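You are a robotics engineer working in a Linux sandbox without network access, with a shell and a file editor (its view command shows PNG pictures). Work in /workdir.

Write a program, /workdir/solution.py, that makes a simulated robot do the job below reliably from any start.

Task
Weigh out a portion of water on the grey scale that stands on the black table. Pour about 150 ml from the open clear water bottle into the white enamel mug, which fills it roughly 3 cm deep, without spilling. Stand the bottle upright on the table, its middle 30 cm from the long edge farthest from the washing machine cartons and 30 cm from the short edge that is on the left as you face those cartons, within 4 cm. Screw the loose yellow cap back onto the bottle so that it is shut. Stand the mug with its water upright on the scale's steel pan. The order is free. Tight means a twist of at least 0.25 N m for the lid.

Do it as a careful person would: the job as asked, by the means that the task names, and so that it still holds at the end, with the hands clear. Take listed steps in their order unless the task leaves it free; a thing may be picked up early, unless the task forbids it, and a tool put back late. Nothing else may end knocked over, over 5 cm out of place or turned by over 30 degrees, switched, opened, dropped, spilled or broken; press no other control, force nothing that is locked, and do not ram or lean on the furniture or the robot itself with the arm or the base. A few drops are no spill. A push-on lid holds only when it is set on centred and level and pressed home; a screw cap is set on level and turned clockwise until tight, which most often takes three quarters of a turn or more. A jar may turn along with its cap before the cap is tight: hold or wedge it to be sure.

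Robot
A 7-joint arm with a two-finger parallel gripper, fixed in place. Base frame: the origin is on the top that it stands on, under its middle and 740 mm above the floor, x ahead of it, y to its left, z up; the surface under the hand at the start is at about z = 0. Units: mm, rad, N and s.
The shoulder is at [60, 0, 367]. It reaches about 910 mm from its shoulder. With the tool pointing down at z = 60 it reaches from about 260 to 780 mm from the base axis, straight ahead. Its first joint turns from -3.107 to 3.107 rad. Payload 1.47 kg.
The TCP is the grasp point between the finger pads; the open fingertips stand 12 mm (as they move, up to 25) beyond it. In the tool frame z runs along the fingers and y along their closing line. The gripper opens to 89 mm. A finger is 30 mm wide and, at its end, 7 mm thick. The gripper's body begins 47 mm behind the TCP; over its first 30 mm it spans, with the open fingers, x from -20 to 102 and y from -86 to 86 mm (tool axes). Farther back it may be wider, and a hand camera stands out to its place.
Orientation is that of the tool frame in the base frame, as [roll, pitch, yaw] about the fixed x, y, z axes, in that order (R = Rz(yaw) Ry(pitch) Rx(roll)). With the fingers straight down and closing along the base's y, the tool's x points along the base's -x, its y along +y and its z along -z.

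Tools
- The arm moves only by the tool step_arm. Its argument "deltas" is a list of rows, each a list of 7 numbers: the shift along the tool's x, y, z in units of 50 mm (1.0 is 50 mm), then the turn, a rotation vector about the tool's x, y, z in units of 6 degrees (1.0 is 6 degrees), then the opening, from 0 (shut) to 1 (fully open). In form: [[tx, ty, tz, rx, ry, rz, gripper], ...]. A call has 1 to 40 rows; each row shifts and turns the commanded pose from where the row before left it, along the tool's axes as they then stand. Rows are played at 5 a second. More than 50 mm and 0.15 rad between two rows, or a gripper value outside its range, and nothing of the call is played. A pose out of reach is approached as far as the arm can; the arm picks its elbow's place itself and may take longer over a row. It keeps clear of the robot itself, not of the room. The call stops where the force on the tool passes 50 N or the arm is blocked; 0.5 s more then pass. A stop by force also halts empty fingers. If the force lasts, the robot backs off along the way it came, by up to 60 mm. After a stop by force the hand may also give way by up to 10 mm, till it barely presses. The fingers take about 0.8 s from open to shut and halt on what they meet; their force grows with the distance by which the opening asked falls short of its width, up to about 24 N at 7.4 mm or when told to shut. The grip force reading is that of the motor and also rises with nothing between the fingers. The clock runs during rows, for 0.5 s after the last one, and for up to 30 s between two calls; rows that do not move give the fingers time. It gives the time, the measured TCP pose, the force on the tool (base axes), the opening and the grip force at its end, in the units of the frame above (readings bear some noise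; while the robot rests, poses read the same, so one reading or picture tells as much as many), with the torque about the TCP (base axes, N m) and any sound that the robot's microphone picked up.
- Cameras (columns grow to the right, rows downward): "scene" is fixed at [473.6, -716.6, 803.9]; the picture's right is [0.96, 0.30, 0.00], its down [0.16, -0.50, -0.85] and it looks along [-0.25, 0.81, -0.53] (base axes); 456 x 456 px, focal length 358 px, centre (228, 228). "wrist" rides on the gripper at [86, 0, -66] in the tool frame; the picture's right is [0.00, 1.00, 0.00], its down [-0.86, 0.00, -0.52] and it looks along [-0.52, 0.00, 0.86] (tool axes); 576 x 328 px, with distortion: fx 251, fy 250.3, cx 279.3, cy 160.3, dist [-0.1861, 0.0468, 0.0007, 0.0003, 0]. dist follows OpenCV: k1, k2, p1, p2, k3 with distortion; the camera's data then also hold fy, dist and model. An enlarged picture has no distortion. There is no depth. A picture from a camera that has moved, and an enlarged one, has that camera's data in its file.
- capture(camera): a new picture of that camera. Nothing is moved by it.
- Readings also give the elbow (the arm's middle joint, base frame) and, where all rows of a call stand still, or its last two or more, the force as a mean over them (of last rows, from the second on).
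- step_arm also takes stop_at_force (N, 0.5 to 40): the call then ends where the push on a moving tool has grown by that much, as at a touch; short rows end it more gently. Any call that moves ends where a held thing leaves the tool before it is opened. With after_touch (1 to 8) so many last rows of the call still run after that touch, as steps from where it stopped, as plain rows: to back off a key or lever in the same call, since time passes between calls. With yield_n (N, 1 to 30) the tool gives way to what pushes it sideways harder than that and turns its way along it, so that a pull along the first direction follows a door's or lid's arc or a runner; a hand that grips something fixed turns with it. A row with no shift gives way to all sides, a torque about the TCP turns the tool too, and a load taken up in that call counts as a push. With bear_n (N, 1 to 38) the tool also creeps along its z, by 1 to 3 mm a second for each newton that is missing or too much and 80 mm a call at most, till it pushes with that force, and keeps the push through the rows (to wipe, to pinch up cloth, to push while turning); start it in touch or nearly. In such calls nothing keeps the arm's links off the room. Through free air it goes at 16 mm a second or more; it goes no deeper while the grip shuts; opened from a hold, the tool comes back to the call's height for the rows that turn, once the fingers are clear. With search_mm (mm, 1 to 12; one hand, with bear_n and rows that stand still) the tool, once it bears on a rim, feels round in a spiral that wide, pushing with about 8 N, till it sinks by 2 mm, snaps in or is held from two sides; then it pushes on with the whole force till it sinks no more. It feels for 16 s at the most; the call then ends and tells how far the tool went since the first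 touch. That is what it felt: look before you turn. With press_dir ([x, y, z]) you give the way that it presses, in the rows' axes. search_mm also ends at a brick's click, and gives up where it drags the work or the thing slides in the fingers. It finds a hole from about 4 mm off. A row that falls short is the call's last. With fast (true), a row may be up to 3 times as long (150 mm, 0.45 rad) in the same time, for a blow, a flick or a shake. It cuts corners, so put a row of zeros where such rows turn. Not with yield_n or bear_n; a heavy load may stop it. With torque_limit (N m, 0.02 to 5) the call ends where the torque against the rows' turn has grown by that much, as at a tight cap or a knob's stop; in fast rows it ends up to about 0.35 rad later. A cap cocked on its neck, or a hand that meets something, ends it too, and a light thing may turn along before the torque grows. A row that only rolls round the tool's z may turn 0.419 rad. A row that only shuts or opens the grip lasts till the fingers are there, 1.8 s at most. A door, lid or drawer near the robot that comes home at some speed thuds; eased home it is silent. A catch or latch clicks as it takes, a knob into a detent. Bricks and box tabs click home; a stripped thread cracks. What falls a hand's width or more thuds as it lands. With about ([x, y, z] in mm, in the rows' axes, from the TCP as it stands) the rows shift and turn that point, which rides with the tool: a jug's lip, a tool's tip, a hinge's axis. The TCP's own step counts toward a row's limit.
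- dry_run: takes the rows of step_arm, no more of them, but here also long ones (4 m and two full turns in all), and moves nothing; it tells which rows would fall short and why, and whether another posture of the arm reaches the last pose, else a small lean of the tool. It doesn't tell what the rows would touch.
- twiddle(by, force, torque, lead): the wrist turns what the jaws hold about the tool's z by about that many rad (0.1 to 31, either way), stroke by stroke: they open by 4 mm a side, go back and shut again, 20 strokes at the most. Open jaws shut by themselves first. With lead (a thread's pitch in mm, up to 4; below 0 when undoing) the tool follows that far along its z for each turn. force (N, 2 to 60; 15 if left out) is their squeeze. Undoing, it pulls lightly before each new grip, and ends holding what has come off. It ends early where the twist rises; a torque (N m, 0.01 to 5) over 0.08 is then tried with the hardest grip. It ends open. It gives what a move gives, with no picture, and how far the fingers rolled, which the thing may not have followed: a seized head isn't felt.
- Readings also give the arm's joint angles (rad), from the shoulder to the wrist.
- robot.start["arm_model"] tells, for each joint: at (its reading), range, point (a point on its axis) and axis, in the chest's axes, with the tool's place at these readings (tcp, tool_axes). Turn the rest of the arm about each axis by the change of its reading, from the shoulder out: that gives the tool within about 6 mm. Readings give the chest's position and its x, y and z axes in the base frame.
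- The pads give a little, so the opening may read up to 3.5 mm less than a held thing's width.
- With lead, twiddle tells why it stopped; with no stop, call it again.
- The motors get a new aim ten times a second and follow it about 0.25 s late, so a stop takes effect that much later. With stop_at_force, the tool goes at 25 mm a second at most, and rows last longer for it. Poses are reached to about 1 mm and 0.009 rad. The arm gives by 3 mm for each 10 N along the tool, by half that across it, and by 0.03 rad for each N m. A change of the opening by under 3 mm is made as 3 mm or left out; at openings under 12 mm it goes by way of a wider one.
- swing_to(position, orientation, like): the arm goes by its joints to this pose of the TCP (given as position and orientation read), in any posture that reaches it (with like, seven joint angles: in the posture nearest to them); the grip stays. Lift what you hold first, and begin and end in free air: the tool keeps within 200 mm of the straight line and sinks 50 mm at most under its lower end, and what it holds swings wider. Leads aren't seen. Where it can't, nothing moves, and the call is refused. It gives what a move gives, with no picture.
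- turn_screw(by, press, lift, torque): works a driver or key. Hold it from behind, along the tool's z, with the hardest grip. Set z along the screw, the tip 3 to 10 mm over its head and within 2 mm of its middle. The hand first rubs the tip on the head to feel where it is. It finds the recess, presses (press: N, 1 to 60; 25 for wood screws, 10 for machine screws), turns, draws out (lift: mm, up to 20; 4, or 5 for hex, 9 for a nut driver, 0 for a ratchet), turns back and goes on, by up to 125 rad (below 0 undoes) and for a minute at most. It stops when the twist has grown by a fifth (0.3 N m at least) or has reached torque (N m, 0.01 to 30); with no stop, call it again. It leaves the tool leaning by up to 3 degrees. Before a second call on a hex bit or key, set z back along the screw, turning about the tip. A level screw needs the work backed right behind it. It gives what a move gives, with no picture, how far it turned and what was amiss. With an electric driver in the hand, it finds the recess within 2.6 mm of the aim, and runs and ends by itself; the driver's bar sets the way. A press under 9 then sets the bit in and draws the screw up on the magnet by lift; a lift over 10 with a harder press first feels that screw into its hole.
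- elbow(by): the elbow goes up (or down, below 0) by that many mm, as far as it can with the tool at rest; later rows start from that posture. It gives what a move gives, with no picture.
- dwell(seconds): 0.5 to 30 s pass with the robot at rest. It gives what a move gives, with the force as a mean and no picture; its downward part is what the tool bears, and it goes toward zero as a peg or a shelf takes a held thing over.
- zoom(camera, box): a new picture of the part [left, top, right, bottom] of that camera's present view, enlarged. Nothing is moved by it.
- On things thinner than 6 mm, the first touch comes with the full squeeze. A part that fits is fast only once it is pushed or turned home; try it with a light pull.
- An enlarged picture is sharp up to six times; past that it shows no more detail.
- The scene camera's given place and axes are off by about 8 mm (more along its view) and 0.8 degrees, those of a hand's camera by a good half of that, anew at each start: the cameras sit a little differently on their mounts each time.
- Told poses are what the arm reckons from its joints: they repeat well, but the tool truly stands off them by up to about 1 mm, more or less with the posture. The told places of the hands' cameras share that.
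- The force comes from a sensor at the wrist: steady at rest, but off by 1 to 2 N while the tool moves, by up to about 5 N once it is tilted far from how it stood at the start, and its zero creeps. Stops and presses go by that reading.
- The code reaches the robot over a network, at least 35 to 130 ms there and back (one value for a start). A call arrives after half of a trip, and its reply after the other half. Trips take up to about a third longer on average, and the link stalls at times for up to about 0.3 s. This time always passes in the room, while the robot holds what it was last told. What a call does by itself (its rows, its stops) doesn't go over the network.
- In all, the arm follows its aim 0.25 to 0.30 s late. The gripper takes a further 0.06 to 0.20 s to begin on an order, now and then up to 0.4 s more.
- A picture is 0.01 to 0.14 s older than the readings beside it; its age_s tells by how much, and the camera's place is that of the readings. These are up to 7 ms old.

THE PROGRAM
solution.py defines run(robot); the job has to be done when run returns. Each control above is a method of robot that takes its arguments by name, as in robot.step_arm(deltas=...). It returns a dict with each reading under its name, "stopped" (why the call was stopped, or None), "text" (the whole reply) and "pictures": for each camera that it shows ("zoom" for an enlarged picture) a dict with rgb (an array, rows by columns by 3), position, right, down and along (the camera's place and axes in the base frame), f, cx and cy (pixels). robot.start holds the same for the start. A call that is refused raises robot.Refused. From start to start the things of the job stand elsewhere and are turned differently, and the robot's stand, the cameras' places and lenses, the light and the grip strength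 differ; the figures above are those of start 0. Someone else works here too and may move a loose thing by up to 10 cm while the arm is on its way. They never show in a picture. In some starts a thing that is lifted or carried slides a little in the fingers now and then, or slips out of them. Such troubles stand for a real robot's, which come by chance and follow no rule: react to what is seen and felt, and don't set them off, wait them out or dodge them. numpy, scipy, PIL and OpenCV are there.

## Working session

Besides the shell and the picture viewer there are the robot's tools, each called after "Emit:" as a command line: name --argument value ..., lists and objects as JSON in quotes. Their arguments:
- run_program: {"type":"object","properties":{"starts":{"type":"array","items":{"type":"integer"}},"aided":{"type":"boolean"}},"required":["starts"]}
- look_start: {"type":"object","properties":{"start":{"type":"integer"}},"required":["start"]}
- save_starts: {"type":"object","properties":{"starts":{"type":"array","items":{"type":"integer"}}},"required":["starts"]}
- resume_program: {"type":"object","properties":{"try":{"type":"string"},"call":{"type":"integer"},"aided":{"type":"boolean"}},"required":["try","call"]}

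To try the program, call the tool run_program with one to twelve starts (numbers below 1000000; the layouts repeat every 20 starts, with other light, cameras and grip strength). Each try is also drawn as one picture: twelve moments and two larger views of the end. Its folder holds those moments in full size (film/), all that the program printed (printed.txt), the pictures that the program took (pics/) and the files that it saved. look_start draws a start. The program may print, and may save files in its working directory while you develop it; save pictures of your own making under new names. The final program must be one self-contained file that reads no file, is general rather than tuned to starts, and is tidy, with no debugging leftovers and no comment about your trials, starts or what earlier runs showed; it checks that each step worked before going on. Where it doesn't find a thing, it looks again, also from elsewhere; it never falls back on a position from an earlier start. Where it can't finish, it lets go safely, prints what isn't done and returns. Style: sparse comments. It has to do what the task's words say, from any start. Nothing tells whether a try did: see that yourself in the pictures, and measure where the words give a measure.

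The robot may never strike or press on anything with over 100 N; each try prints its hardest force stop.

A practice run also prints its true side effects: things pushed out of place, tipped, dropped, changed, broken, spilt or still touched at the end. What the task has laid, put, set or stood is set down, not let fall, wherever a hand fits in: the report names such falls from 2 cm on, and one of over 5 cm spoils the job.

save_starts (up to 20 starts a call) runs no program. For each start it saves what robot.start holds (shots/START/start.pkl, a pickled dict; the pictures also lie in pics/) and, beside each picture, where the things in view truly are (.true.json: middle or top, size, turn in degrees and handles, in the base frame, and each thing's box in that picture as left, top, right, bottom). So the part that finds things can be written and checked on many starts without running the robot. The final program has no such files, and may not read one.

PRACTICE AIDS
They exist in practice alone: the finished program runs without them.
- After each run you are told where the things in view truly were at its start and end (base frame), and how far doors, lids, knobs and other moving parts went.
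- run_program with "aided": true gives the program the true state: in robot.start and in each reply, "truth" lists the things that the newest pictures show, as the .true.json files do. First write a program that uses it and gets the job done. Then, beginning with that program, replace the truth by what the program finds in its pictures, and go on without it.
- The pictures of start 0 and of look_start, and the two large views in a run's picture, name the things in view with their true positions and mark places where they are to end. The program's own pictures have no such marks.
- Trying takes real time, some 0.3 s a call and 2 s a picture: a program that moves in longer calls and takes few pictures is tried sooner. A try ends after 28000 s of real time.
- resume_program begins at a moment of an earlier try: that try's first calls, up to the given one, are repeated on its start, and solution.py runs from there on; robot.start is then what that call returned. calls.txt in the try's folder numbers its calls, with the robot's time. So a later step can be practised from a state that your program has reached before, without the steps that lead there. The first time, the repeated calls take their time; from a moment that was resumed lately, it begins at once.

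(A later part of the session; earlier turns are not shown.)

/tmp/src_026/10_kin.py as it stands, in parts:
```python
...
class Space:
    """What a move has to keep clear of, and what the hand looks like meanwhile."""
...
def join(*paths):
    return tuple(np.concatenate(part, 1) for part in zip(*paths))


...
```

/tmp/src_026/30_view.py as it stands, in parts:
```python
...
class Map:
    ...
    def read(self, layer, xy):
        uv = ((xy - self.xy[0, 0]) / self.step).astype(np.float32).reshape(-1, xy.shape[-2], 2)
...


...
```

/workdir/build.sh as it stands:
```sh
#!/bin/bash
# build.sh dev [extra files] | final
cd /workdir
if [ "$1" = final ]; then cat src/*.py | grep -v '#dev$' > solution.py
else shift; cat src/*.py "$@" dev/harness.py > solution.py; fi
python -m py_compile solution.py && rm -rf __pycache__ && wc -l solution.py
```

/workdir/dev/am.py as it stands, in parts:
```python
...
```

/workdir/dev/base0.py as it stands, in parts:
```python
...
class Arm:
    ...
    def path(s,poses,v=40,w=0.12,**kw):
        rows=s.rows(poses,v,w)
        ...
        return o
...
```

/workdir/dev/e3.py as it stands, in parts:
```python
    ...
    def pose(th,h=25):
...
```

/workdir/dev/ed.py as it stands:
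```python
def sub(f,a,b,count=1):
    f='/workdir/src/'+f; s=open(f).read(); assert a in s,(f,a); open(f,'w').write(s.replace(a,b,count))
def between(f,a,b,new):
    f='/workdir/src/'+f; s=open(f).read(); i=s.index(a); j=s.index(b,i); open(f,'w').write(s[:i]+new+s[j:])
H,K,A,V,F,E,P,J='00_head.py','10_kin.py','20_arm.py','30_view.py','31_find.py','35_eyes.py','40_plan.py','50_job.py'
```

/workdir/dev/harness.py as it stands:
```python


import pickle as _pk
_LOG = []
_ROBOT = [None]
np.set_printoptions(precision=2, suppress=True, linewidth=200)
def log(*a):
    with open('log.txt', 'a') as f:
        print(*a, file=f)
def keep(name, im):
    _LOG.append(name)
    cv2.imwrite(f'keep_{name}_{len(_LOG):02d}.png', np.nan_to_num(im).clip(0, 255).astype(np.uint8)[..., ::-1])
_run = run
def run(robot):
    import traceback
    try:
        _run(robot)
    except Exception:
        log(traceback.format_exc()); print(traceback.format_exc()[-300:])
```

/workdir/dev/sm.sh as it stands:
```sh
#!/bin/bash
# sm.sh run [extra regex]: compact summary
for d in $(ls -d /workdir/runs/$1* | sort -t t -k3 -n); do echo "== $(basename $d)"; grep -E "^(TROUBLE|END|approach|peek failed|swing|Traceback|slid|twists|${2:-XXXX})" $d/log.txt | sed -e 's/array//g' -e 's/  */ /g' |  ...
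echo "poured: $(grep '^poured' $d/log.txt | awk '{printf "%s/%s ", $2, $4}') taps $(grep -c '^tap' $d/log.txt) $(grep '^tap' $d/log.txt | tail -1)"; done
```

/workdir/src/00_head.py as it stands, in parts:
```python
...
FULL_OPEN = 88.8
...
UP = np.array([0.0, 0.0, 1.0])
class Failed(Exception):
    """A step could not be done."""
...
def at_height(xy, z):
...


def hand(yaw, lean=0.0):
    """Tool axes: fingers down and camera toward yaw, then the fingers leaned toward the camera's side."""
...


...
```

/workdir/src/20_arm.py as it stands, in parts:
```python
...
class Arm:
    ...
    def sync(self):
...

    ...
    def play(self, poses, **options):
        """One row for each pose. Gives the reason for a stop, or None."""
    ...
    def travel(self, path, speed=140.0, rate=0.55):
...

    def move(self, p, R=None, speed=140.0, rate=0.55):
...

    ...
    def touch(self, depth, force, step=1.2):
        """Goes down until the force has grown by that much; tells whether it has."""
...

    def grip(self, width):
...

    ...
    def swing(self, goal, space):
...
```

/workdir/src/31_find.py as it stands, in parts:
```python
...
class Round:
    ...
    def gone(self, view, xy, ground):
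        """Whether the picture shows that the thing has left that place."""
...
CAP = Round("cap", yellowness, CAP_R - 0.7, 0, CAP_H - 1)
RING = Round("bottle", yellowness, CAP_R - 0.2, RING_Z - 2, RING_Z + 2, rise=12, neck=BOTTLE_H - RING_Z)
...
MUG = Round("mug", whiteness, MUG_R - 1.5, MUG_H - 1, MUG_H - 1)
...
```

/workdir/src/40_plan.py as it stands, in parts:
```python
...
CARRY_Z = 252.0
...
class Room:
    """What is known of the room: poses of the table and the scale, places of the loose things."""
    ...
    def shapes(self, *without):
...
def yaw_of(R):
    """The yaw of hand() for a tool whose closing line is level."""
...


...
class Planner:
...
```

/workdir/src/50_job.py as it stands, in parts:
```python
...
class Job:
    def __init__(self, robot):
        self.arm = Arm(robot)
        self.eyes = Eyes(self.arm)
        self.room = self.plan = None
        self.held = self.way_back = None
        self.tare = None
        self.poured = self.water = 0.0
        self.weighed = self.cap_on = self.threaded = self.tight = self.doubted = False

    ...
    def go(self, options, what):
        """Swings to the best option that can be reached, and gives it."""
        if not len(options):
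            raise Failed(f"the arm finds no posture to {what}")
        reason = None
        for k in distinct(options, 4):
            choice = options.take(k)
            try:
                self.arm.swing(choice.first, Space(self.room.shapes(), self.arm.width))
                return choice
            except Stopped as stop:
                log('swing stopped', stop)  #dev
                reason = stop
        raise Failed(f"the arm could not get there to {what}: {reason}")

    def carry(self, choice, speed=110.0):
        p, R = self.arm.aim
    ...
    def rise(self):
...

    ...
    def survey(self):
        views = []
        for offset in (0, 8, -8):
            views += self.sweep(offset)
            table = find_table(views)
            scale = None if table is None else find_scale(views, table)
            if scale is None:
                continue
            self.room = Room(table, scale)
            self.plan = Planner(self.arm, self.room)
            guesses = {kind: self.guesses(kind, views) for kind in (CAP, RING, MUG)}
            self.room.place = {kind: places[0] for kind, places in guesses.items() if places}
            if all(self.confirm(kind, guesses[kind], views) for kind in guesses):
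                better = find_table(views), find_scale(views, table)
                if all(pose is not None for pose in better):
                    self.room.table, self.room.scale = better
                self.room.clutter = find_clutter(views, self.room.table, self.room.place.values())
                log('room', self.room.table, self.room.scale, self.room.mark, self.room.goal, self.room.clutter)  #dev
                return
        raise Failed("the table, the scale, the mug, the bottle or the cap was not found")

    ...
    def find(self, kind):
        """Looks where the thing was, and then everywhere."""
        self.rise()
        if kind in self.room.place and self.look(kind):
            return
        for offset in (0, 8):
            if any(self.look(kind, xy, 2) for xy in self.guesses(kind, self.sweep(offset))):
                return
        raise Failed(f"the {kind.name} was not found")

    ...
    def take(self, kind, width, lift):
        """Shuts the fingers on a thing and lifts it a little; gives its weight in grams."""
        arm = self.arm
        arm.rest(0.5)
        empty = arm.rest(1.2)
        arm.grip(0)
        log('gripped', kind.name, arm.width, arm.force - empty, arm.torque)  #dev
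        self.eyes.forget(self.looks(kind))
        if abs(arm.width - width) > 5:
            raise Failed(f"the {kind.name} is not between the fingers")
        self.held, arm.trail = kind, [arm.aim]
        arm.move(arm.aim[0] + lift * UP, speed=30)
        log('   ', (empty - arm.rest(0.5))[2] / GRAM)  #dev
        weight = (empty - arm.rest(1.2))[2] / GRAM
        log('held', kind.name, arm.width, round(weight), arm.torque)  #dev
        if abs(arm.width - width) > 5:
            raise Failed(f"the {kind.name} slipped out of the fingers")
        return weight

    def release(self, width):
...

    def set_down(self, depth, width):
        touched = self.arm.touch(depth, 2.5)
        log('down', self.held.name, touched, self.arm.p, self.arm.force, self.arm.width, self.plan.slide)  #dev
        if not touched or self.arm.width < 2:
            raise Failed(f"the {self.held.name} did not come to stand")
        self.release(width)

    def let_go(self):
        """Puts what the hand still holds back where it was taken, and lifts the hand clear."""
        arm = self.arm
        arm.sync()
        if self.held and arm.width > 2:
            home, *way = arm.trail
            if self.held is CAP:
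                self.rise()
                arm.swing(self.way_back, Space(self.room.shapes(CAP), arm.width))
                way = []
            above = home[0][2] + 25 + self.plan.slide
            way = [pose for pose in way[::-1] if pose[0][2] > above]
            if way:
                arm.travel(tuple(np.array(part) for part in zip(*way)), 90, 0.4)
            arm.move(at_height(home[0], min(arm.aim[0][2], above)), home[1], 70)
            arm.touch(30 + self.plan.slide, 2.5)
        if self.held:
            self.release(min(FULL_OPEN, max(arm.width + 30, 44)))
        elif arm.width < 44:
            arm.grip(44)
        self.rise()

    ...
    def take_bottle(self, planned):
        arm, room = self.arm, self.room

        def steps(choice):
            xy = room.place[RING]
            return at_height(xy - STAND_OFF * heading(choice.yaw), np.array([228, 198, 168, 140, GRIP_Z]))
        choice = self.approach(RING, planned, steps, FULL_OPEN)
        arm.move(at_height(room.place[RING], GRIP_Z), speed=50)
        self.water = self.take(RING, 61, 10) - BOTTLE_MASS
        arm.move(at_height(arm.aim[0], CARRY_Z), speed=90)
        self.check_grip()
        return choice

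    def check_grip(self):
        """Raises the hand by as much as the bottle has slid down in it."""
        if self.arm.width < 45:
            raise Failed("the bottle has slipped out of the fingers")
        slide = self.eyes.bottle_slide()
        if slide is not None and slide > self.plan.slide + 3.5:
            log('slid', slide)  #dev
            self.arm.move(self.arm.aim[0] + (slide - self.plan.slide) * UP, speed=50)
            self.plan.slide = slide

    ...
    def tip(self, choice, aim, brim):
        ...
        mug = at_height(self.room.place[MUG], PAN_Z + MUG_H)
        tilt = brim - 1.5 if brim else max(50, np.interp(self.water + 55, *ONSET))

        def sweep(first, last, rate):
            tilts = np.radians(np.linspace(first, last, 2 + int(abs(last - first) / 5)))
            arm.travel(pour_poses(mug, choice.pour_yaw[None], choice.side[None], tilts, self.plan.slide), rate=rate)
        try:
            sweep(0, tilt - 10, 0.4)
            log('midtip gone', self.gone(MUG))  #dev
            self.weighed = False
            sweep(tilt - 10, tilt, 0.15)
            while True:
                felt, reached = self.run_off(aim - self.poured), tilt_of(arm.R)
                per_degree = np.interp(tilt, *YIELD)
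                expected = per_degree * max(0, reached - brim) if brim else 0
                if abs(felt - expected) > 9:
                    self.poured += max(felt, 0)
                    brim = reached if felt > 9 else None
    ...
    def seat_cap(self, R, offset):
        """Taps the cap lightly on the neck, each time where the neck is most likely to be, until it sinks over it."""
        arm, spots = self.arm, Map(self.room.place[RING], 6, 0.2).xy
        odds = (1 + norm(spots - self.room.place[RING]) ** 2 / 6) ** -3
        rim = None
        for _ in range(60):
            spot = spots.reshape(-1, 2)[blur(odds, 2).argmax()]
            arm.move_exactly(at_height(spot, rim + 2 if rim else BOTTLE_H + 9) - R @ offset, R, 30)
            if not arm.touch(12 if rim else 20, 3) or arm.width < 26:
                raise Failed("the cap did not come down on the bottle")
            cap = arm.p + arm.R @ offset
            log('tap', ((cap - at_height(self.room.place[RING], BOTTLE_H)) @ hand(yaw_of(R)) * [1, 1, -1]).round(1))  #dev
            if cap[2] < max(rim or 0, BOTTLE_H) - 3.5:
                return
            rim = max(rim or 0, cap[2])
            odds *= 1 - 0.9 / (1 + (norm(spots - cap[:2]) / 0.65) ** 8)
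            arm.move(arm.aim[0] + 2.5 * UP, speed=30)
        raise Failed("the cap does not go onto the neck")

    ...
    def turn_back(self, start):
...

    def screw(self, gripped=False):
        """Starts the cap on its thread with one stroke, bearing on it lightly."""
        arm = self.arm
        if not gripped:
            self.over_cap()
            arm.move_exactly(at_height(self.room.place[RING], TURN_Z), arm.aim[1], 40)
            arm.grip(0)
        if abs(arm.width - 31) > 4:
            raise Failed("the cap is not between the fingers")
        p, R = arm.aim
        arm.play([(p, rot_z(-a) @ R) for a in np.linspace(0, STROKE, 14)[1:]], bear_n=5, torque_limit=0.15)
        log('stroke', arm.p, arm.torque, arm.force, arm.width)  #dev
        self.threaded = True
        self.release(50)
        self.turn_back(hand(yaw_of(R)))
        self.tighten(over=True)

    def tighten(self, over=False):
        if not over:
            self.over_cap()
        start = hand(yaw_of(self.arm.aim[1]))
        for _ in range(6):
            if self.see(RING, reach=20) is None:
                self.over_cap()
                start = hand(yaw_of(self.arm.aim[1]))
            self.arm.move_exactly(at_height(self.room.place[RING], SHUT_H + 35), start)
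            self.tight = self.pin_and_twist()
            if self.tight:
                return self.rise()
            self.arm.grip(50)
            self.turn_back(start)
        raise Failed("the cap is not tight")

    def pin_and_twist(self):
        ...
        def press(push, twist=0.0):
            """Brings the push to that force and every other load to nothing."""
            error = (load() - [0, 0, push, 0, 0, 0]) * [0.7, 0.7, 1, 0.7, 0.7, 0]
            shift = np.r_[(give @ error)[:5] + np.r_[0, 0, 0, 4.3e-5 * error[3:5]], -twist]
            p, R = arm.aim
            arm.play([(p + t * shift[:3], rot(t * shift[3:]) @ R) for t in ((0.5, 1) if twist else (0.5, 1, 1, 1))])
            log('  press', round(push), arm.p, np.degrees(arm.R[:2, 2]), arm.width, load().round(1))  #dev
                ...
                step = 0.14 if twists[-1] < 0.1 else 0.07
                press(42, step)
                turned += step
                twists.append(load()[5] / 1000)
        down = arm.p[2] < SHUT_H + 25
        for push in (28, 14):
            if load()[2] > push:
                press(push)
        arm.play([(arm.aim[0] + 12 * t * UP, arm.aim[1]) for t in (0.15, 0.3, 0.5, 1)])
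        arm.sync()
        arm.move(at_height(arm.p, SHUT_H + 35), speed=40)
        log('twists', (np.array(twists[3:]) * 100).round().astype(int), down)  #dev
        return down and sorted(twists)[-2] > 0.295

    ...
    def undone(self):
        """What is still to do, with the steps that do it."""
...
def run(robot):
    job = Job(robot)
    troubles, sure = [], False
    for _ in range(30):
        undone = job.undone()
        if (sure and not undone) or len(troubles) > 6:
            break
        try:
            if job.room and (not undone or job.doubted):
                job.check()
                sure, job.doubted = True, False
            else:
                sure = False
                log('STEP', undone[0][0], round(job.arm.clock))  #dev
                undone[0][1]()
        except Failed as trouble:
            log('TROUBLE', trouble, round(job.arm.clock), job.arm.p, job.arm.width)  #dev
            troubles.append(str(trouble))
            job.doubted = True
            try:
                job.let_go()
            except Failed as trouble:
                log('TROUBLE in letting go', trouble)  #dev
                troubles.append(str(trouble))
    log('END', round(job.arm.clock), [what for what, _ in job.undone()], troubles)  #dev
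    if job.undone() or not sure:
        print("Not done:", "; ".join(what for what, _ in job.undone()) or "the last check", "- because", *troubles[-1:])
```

```bash
cd /workdir; python - <<'EOF'
exec(open('/workdir/dev/ed.py').read())
sub(J,'''                log('swing stopped', stop)  #dev
                reason = stop
''','''                log('swing stopped', stop)  #dev
                if self.held and not self.gripping():
                    raise
                reason = stop
''')
sub(J,'''        self.held = self.way_back = None
''','''        self.held = self.held_width = self.way_back = None
''')
sub(J,'''        self.held, arm.trail = kind, [arm.aim]
''','''        self.held, self.held_width, arm.trail = kind, arm.width, [arm.aim]
''')
sub(J,'''        if abs(arm.width - width) > 5:
            raise Failed(f"the {kind.name} slipped out of the fingers")
        return weight
''','''        if not self.gripping():
            raise Failed(f"the {kind.name} slipped out of the fingers")
        return weight

    def gripping(self):
        return self.arm.width > 0.75 * self.held_width - 2
''')
sub(J,'if not touched or self.arm.width < 2:','if not touched or not self.gripping():')
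sub(J,'if self.arm.width < 45:','if not self.gripping():')
sub(J,'if not arm.touch(12 if rim else 20, 3) or arm.width < 26:','if not arm.touch(12 if rim else 20, 3) or not self.gripping():')
between(J,'        if self.held and arm.width > 2:','        self.rise()\n\n    # The mug','''        if self.held and self.gripping():
            with contextlib.suppress(Stopped):
                self.bring_back()
        if self.held:
            if arm.width > 2:
                arm.touch(70, 2.5)
            self.release(FULL_OPEN if self.held is RING else 50)
        elif arm.width < 44:
            arm.grip(44)
''')
sub(J,'''    def let_go(self):''','''    def bring_back(self):
        arm = self.arm
        home, *way = arm.trail
        if self.held is CAP:
            self.rise()
            arm.swing(self.way_back, Space(self.room.shapes(CAP), arm.width))
            way = []
        above = home[0][2] + 40 + self.plan.slide
        way = [pose for pose in way[::-1] if pose[0][2] > above]
        if way:
            arm.travel(tuple(np.array(part) for part in zip(*way)), 90, 0.4)
        arm.move(at_height(home[0], min(arm.aim[0][2], above)), home[1], 70)

    def let_go(self):''')
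sub(J,'''            shift = np.r_[(give @ error)[:5] + np.r_[0, 0, 0, 4.3e-5 * error[3:5]], -twist]
''','''            level = 0.4 * np.cross(arm.R[:, 2], -UP)[:2]
            shift = np.r_[(give @ error)[:5] + np.r_[0, 0, 0, 2e-5 * error[3:5] + level], -twist]
''')
sub(J,'''        arm.play([(arm.aim[0] + 12 * t * UP, arm.aim[1]) for t in (0.15, 0.3, 0.5, 1)])
        arm.sync()
''','''        arm.play([(arm.aim[0] + rise * UP, arm.aim[1]) for rise in (2, 4, 6)])
        arm.grip(50)
        arm.sync()
''')
sub(J,'''            self.arm.grip(50)
            self.turn_back(start)''','''            self.turn_back(start)''')
sub(J,'''            log('midtip gone', self.gone(MUG))  #dev
''','')
sub(J,'for offset in (0, 8, -8):','for offset in (0, -8, -4):')
sub(J,'for offset in (0, 8):','for offset in (0, -8):')
sub(J,'''                log('STEP', undone[0][0], round(job.arm.clock))  #dev
''','''                log('STEP', undone[0][0], round(job.arm.clock))  #dev
                snap(job)  #dev
''')
sub(J,'''        arm.move(at_height(arm.aim[0], CARRY_Z), speed=90)
''','''        arm.move(at_height(arm.aim[0], CARRY_Z), speed=90)
''')
sub(J,'''        self.turn_back(hand(yaw_of(R)))
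''','''        self.turn_back(hand(yaw_of(R)))
        snap(self)  #dev
''')
sub(J,'''    job = Job(robot)
''','''    job = Job(robot)
    restore(job)  #dev
''')
EOF
cat >> dev/harness.py <<'EOF'
_KINDS = {k: globals()[k] for k in ('CAP', 'RING', 'CAPPED', 'MUG', 'MUG_ON_PAN')}
_NAME = {v: k for k, v in _KINDS.items()}
def snap(job):
    if job.room is None: return
    r, e = job.room, job.eyes
    state = dict(job={k: v for k, v in vars(job).items() if k not in ('arm', 'eyes', 'room', 'plan', 'held')},
                 room={k: v for k, v in vars(r).items() if k != 'place'}, place={_NAME[k]: v for k, v in r.place.items()},
                 mount=e.mount, sightings=e.sightings, stays=[(_NAME.get(k), v) for k, v in e.stays], opening=job.arm.opening)
    _pk.dump(state, open(f'state_{job.arm.clock:07.1f}.pkl', 'wb'))
def restore(job):
    if 'STATE' not in globals(): return
    s = _pk.loads(STATE); vars(job).update(s['job'])
    job.room = Room(None, None); vars(job.room).update(s['room']); job.room.place = {_KINDS[k]: v for k, v in s['place'].items()}
    job.plan = Planner(job.arm, job.room); e = job.eyes
    e.mount[:] = s['mount']; e.sightings = s['sightings']; e.stays = [(_KINDS.get(k), v) for k, v in s['stays']]
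    job.arm.opening = s['opening']
    if 'after_restore' in globals(): after_restore(job)
EOF
sed -i 's/^    import traceback$/    import traceback\n    if "STATE" in globals(): robot.start["arm_model"] = AM/' dev/harness.py
cat > dev/res.py <<'EOF'
# res.py run clock [extra files]: builds a solution that resumes from the last state saved up to that time
import sys, glob, os
d=glob.glob(f'/workdir/runs/{sys.argv[1]}*')[0]; t=float(sys.argv[2])
f=[x for x in sorted(glob.glob(d+'/state_*.pkl')) if float(x[-11:-4])<=t+0.6][-1]; at=float(f[-11:-4])
call=[l.split() for l in open(d+'/calls.txt') if l[0].isdigit() and float(l.split()[1])<=at+0.05][-1]
open('/tmp/state.py','w').write('\nSTATE='+repr(open(f,'rb').read())+'\n')
os.system('/workdir/build.sh dev dev/am.py /tmp/state.py '+' '.join(sys.argv[3:])); print(os.path.basename(d),at,call)
EOF
./build.sh dev
```

```text
1972 solution.py
```

Emit:
run_program --starts '[13,14,15,36,17,18,19,0]'

```text
start 13: the program ran to its end; ended at 539 s after 392 calls; force stops 0; side effects: none; picture: runs/034_start13/film.png
truly, at the start (base frame, mm): water bottle middle [361.0, 288.0, 107.0], turned 33.0 degrees; enamel mug middle [658.0, 65.0, 40.0], turned 133.0 degrees; shop scale pan top [442.0, -194.0, 105.0], turned 135.0 degrees
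truly, at the end (base frame, mm): water bottle middle [215.0, 4.0, 107.0], turned -32.0 degrees; enamel mug middle [452.0, -191.0, 145.0], turned -91.0 degrees; shop scale pan top [442.0, -194.0, 105.0], turned 135.0 degrees; shop scale middle [456.0, -180.0, 210.0], turned 135.0 degrees; shop scale tare button middle [515.0, -36.0, 64.0], slid to -0.0 (shut 0.0, open 2.0); lid middle [215.0, 4.0, 210.0], turned 107.0 degrees
truly, parts that move: shop scale tare button slides from 0 (shut) to 2 (open) mm: -0 at the start, -0 to -0 on the way, -0 at the end; clear tape end turns from 0 (shut) to 140 (open) degrees: 0 at the start, 0 to 0 on the way, 0 at the end; eighth clear tape length turns from 0 (shut) to 140 (open) degrees: 0 at the start, 0 to 0 on the way, 0 at the end; seventh clear tape length turns from 0 (shut) to 140 (open) degrees: 0 at the start, 0 to 0 on the way, 0 at the end; sixth clear tape length turns from 0 (shut) to 140 (open) degrees: 0 at the start, 0 to 0 on the way, 0 at the end; orange gun hub spring slides from 0 (shut) to 4 (open) mm: -0 at the start, -0 to -0 on the way, -0 at the end

start 14: the program ran to its end; ended at 469 s after 343 calls; force stops 0; side effects: none; picture: runs/034_start14/film.png
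truly, at the start (base frame, mm): water bottle middle [701.0, 99.0, 107.0], turned -38.0 degrees; enamel mug middle [585.0, 118.0, 40.0], turned 76.0 degrees; packing table top [250.0, 245.0, 0.0], turned -180.0 degrees; shop scale pan top [250.0, 415.0, 105.0], turned 0.0 degrees; shop scale middle [250.0, 395.0, 210.0], turned 0.0 degrees; shop scale tare button middle [310.0, 251.0, 64.0], slid to -0.0 (shut 0.0, open 2.0)
truly, at the end (base frame, mm): water bottle middle [550.0, 345.0, 107.0], turned 3.0 degrees; enamel mug middle [253.0, 404.0, 145.0], turned 77.0 degrees; packing table top [250.0, 245.0, 0.0], turned -180.0 degrees; shop scale pan top [250.0, 415.0, 105.0], turned 0.0 degrees; shop scale middle [250.0, 395.0, 210.0], turned 0.0 degrees; shop scale tare button middle [310.0, 251.0, 64.0], slid to -0.0 (shut 0.0, open 2.0); lid middle [550.0, 345.0, 210.0], turned -65.0 degrees
truly, parts that move: shop scale tare button slides from 0 (shut) to 2 (open) mm: -0 at the start, -0 to -0 on the way, -0 at the end

start 15: the program ran to its end; ended at 606 s after 453 calls; force stops 0; side effects: none; picture: runs/034_start15/film.png
truly, at the start (base frame, mm): water bottle middle [556.0, 236.0, 107.0], turned 74.0 degrees; enamel mug middle [642.0, 25.0, 40.0], turned 46.0 degrees; shop scale pan top [384.0, -252.0, 105.0], turned 135.0 degrees; shop scale tare button middle [457.0, -94.0, 64.0], slid to -0.0 (shut 0.0, open 2.0); shop scale middle [398.0, -238.0, 210.0], turned 135.0 degrees
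truly, at the end (base frame, mm): water bottle middle [217.0, -1.0, 107.0], turned 14.0 degrees; enamel mug middle [410.0, -241.0, 145.0], turned -28.0 degrees; shop scale pan top [384.0, -252.0, 105.0], turned 135.0 degrees; shop scale middle [398.0, -238.0, 210.0], turned 135.0 degrees; shop scale tare button middle [457.0, -94.0, 64.0], slid to -0.0 (shut 0.0, open 2.0); lid middle [217.0, -1.0, 210.0], turned 86.0 degrees
truly, parts that move: shop scale tare button slides from 0 (shut) to 2 (open) mm: -0 at the start, -0 to -0 on the way, -0 at the end; clear tape end turns from 0 (shut) to 140 (open) degrees: 0 at the start, 0 to 0 on the way, 0 at the end; eighth clear tape length turns from 0 (shut) to 140 (open) degrees: 0 at the start, 0 to 0 on the way, 0 at the end; seventh clear tape length turns from 0 (shut) to 140 (open) degrees: 0 at the start, 0 to 0 on the way, 0 at the end; orange gun hub spring slides from 0 (shut) to 4 (open) mm: -0 at the start, -0 to -0 on the way, -0 at the end; orange gun brake knob turns from 0 (shut) to 180 (open) degrees: 0 at the start, 0 to 0 on the way, 0 at the end

start 36: the program ran to its end; ended at 543 s after 387 calls; force stops 0; side effects: none; picture: runs/034_start36/film.png
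truly, at the start (base frame, mm): water bottle middle [194.0, 240.0, 107.0], turned -129.0 degrees; enamel mug middle [658.0, 1.0, 40.0], turned 167.0 degrees; shop scale pan top [447.0, -190.0, 105.0], turned 135.0 degrees; shop scale middle [461.0, -175.0, 210.0], turned 135.0 degrees; shop scale tare button middle [520.0, -31.0, 64.0], slid to -0.0 (shut 0.0, open 2.0)
truly, at the end (base frame, mm): water bottle middle [215.0, 5.0, 107.0], turned -137.0 degrees; enamel mug middle [458.0, -184.0, 145.0], turned -89.0 degrees; shop scale pan top [447.0, -190.0, 105.0], turned 135.0 degrees; shop scale middle [461.0, -175.0, 210.0], turned 135.0 degrees; shop scale tare button middle [520.0, -31.0, 64.0], slid to -0.0 (shut 0.0, open 2.0); lid middle [215.0, 5.0, 210.0], turned 112.0 degrees
truly, parts that move: shop scale tare button slides from 0 (shut) to 2 (open) mm: -0 at the start, -0 to -0 on the way, -0 at the end; clear tape end turns from 0 (shut) to 140 (open) degrees: 0 at the start, 0 to 0 on the way, 0 at the end; eighth clear tape length turns from 0 (shut) to 140 (open) degrees: 0 at the start, 0 to 0 on the way, 0 at the end; seventh clear tape length turns from 0 (shut) to 140 (open) degrees: 0 at the start, 0 to 0 on the way, 0 at the end; orange gun hub spring slides from 0 (shut) to 4 (open) mm: -0 at the start, -0 to -0 on the way, -0 at the end

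start 17: the program ran to its end; ended at 526 s after 371 calls; force stops 0; side effects: none; picture: runs/034_start17/film.png
truly, at the start (base frame, mm): water bottle middle [194.0, -295.0, 107.0], turned -24.0 degrees; enamel mug middle [395.0, 258.0, 40.0], turned 39.0 degrees; packing table top [491.0, 74.0, 0.0], turned 45.0 degrees; shop scale pan top [625.0, -59.0, 105.0], turned -135.0 degrees; shop scale tare button middle [467.0, 14.0, 64.0], slid to -0.0 (shut 0.0, open 2.0); shop scale middle [611.0, -45.0, 210.0], turned -135.0 degrees
truly, at the end (base frame, mm): water bottle middle [354.0, -208.0, 107.0], turned -27.0 degrees; enamel mug middle [623.0, -48.0, 145.0], turned -5.0 degrees; packing table top [491.0, 74.0, 0.0], turned 45.0 degrees; shop scale pan top [625.0, -59.0, 105.0], turned -135.0 degrees; shop scale middle [611.0, -45.0, 210.0], turned -135.0 degrees; shop scale tare button middle [467.0, 14.0, 64.0], slid to -0.0 (shut 0.0, open 2.0); lid middle [354.0, -208.0, 210.0], turned 112.0 degrees
truly, parts that move: shop scale tare button slides from 0 (shut) to 2 (open) mm: -0 at the start, -0 to -0 on the way, -0 at the end; orange gun hub spring slides from 0 (shut) to 4 (open) mm: -0 at the start, -0 to -0 on the way, -0 at the end; orange gun brake knob turns from 0 (shut) to 180 (open) degrees: 0 at the start, 0 to 0 on the way, 0 at the end; orange gun hub turns from 0 (shut) to 360 (open) degrees: -0 at the start, -0 to -0 on the way, -0 at the end; eighth clear tape length turns from 0 (shut) to 140 (open) degrees: 0 at the start, 0 to 0 on the way, 0 at the end; clear tape end turns from 0 (shut) to 140 (open) degrees: 0 at the start, 0 to 0 on the way, 0 at the end; seventh clear tape length turns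 from 0 (shut) to 140 (open) degrees: 0 at the start, 0 to 0 on the way, 0 at the end; sixth clear tape length turns from 0 (shut) to 140 (open) degrees: 0 at the start, 0 to 0 on the way, 0 at the end

start 18: the program ran to its end; ended at 721 s after 533 calls; force stops 0; side effects: none; picture: runs/034_start18/film.png
truly, at the start (base frame, mm): water bottle middle [284.0, 62.0, 107.0], turned 48.0 degrees; enamel mug middle [518.0, -143.0, 40.0], turned 50.0 degrees; shop scale pan top [229.0, -407.0, 105.0], turned 135.0 degrees
truly, at the end (base frame, mm): water bottle middle [5.0, -215.0, 107.0], turned -34.0 degrees; enamel mug middle [248.0, -404.0, 145.0], turned -55.0 degrees; shop scale pan top [229.0, -407.0, 105.0], turned 135.0 degrees; shop scale middle [243.0, -393.0, 210.0], turned 135.0 degrees; shop scale tare button middle [302.0, -249.0, 64.0], slid to -0.0 (shut 0.0, open 2.0); lid middle [5.0, -215.0, 210.0], turned -179.0 degrees
truly, parts that move: shop scale tare button slides from 0 (shut) to 2 (open) mm: -0 at the start, -0 to -0 on the way, -0 at the end; clear tape end turns from 0 (shut) to 140 (open) degrees: 0 at the start, 0 to 0 on the way, 0 at the end; eighth clear tape length turns from 0 (shut) to 140 (open) degrees: 0 at the start, 0 to 0 on the way, 0 at the end; seventh clear tape length turns from 0 (shut) to 140 (open) degrees: 0 at the start, 0 to 0 on the way, 0 at the end; orange gun hub spring slides from 0 (shut) to 4 (open) mm: -0 at the start, -0 to -0 on the way, -0 at the end; orange gun hub turns from 0 (shut) to 360 (open) degrees: -0 at the start, -0 to -0 on the way, -0 at the end

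start 19: the program ran to its end; ended at 625 s after 461 calls; force stops 0; side effects: none; picture: runs/034_start19/film.png
truly, at the start (base frame, mm): water bottle middle [715.0, 109.0, 107.0], turned -86.0 degrees; enamel mug middle [265.0, 196.0, 40.0], turned -21.0 degrees; packing table top [250.0, 245.0, 0.0], turned 180.0 degrees; shop scale pan top [250.0, 546.0, 98.0], turned 0.0 degrees; lid middle [490.0, 70.0, 7.0], turned 180.0 degrees
truly, at the end (base frame, mm): water bottle middle [548.0, 348.0, 107.0], turned -76.0 degrees; enamel mug middle [257.0, 533.0, 138.0], turned 71.0 degrees; packing table top [250.0, 245.0, 0.0], turned 180.0 degrees; shop scale pan top [250.0, 546.0, 98.0], turned 0.0 degrees; shop scale middle [250.0, 530.0, 204.0], turned 0.0 degrees; shop scale tare button middle [310.0, 380.0, 65.0], slid to -0.0 (shut 0.0, open 2.0); lid middle [548.0, 348.0, 210.0], turned -72.0 degrees
truly, parts that move: shop scale tare button slides from 0 (shut) to 2 (open) mm: -0 at the start, -0 to -0 on the way, -0 at the end; clear tape end turns from 0 (shut) to 140 (open) degrees: 0 at the start, 0 to 0 on the way, 0 at the end; eighth clear tape length turns from 0 (shut) to 140 (open) degrees: 0 at the start, 0 to 0 on the way, 0 at the end; seventh clear tape length turns from 0 (shut) to 140 (open) degrees: 0 at the start, 0 to 0 on the way, 0 at the end; orange gun brake knob turns from 0 (shut) to 180 (open) degrees: 0 at the start, 0 to 0 on the way, 0 at the end; orange gun hub turns from 0 (shut) to 360 (open) degrees: -0 at the start, -0 to -0 on the way, -0 at the end

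start 0: the program ran to its end; ended at 560 s after 417 calls; force stops 0; side effects: none; picture: runs/034_start0/film.png
truly, at the start (base frame, mm): water bottle middle [573.0, 250.0, 107.0], turned -31.0 degrees; enamel mug middle [370.0, 77.0, 40.0], turned 83.0 degrees; shop scale pan top [250.0, 407.0, 105.0], turned 0.0 degrees; lid middle [490.0, 120.0, 7.0], turned 180.0 degrees
truly, at the end (base frame, mm): water bottle middle [551.0, 402.0, 107.0], turned -41.0 degrees; enamel mug middle [251.0, 399.0, 145.0], turned 71.0 degrees; shop scale pan top [250.0, 407.0, 105.0], turned 0.0 degrees; shop scale middle [250.0, 387.0, 210.0], turned 0.0 degrees; shop scale tare button middle [310.0, 243.0, 64.0], slid to -0.0 (shut 0.0, open 2.0); lid middle [551.0, 402.0, 210.0], turned -17.0 degrees
truly, parts that move: shop scale tare button slides from 0 (shut) to 2 (open) mm: -0 at the start, -0 to -0 on the way, -0 at the end; orange gun tape guide turns from 0 (shut) to 38 (open) degrees: -0.2 at the start, -0.2 to -0.2 on the way, -0.2 at the end; orange gun roller turns from 0 (shut) to 360 (open) degrees: -0 at the start, -0 to -0 on the way, -0 at the end
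```

```bash
cd /workdir; N=12 dev/sm.sh 034
```

```text
== 034_start0
slid 4.5
slid 16.0
slid 20.5
slid 34.5
twists [] True
twists [ 3 3 1 3 3 2 2 3 2 3 3 3 3 3 16 22 25 37 35] True
END 560 [] []
poured: 0/140 113/250 151/285  taps 3 tap [ 1.7  0.7 -7. ]
== 034_start13
approach broken off mug 2
slid 4.0
twists [ 4 4 4 3 3 4 3 -1 4 4 4 4 4 10 15 23 30 37 37] True
END 539 [] []
poured: 0/140 105/220 150/285  taps 1 tap [-0.1 -0.3 -6.4]
== 034_start14
slid 8.0
twists [ 2 3 3 -2 3 4 2 3 3 3 3 3 5 21 24 29 36 38] True
END 468 [] []
poured: 0/140 109/235 152/285  taps 1 tap [-0.4  0.2 -7.1]
== 034_start15
approach broken off mug 2
TROUBLE the mug is not in the hand 165 [504.5 -3.8 96.3] 7.9
slid 4.0
slid 11.0
twists [ 2 3 3 3 3 4 3 4 3 -1 4 3 2 18 21 26 37 34] True
END 605 [] ['the mug is not in the hand']
poured: 0/140 105/245 152/275 150/295  taps 1 tap [ 0.6 -0.3 -6.7]
== 034_start17
swing refused 2 [ 1.07 -0.85 -0.8 2.52 1.94 -0.65 -1.07] [ 0.51 -0.59 -0.53 2.41 1.3 0.01 -0.67] [461.2 -54.1 366. ] [556.43 -97.26 529.52]
twists [ 4 3 4 3 3 3 3 3 5 3 2 3 4 11 20 24 34 36] True
END 526 [] []
poured: 0/140 112/230 147/285  taps 1 tap [ 0.3 -0.3 -5.6]
== 034_start18
approach broken off mug 1
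slid 10.0
peek failed 0
slid 9.5
peek failed 0
slid 10.5
peek failed 0
twists [5 5 5 5 5 4 3 5 5 4 5 4 5 5 5 4 6 4] True
twists [ 6 21 26 31 34 36] True
END 720 [] []
poured: 0/140 104/240 144/265 151/285  taps 1 tap [-0.  -0.2 -3.5]
== 034_start19
approach broken off mug 2
twists [0] True
twists [0 4 0] True
twists [1] True
twists [ 2 -2 3 -2 3 3 3 3 3 4 15 22 27 31 36 37] True
END 625 [] []
poured: 0/140 106/235 150/285  taps 1 tap [ 0.3  0.3 -6.3]
== 034_start36
slid 10.0
slid 15.5
twists [ 3 4 3 4 3 3 3 4 4 4 4 3 5 18 22 31 35 37] True
END 543 [] []
poured: 0/140 114/245 149/275 152/295  taps 1 tap [ 0.4 -0.3 -6.7]
```

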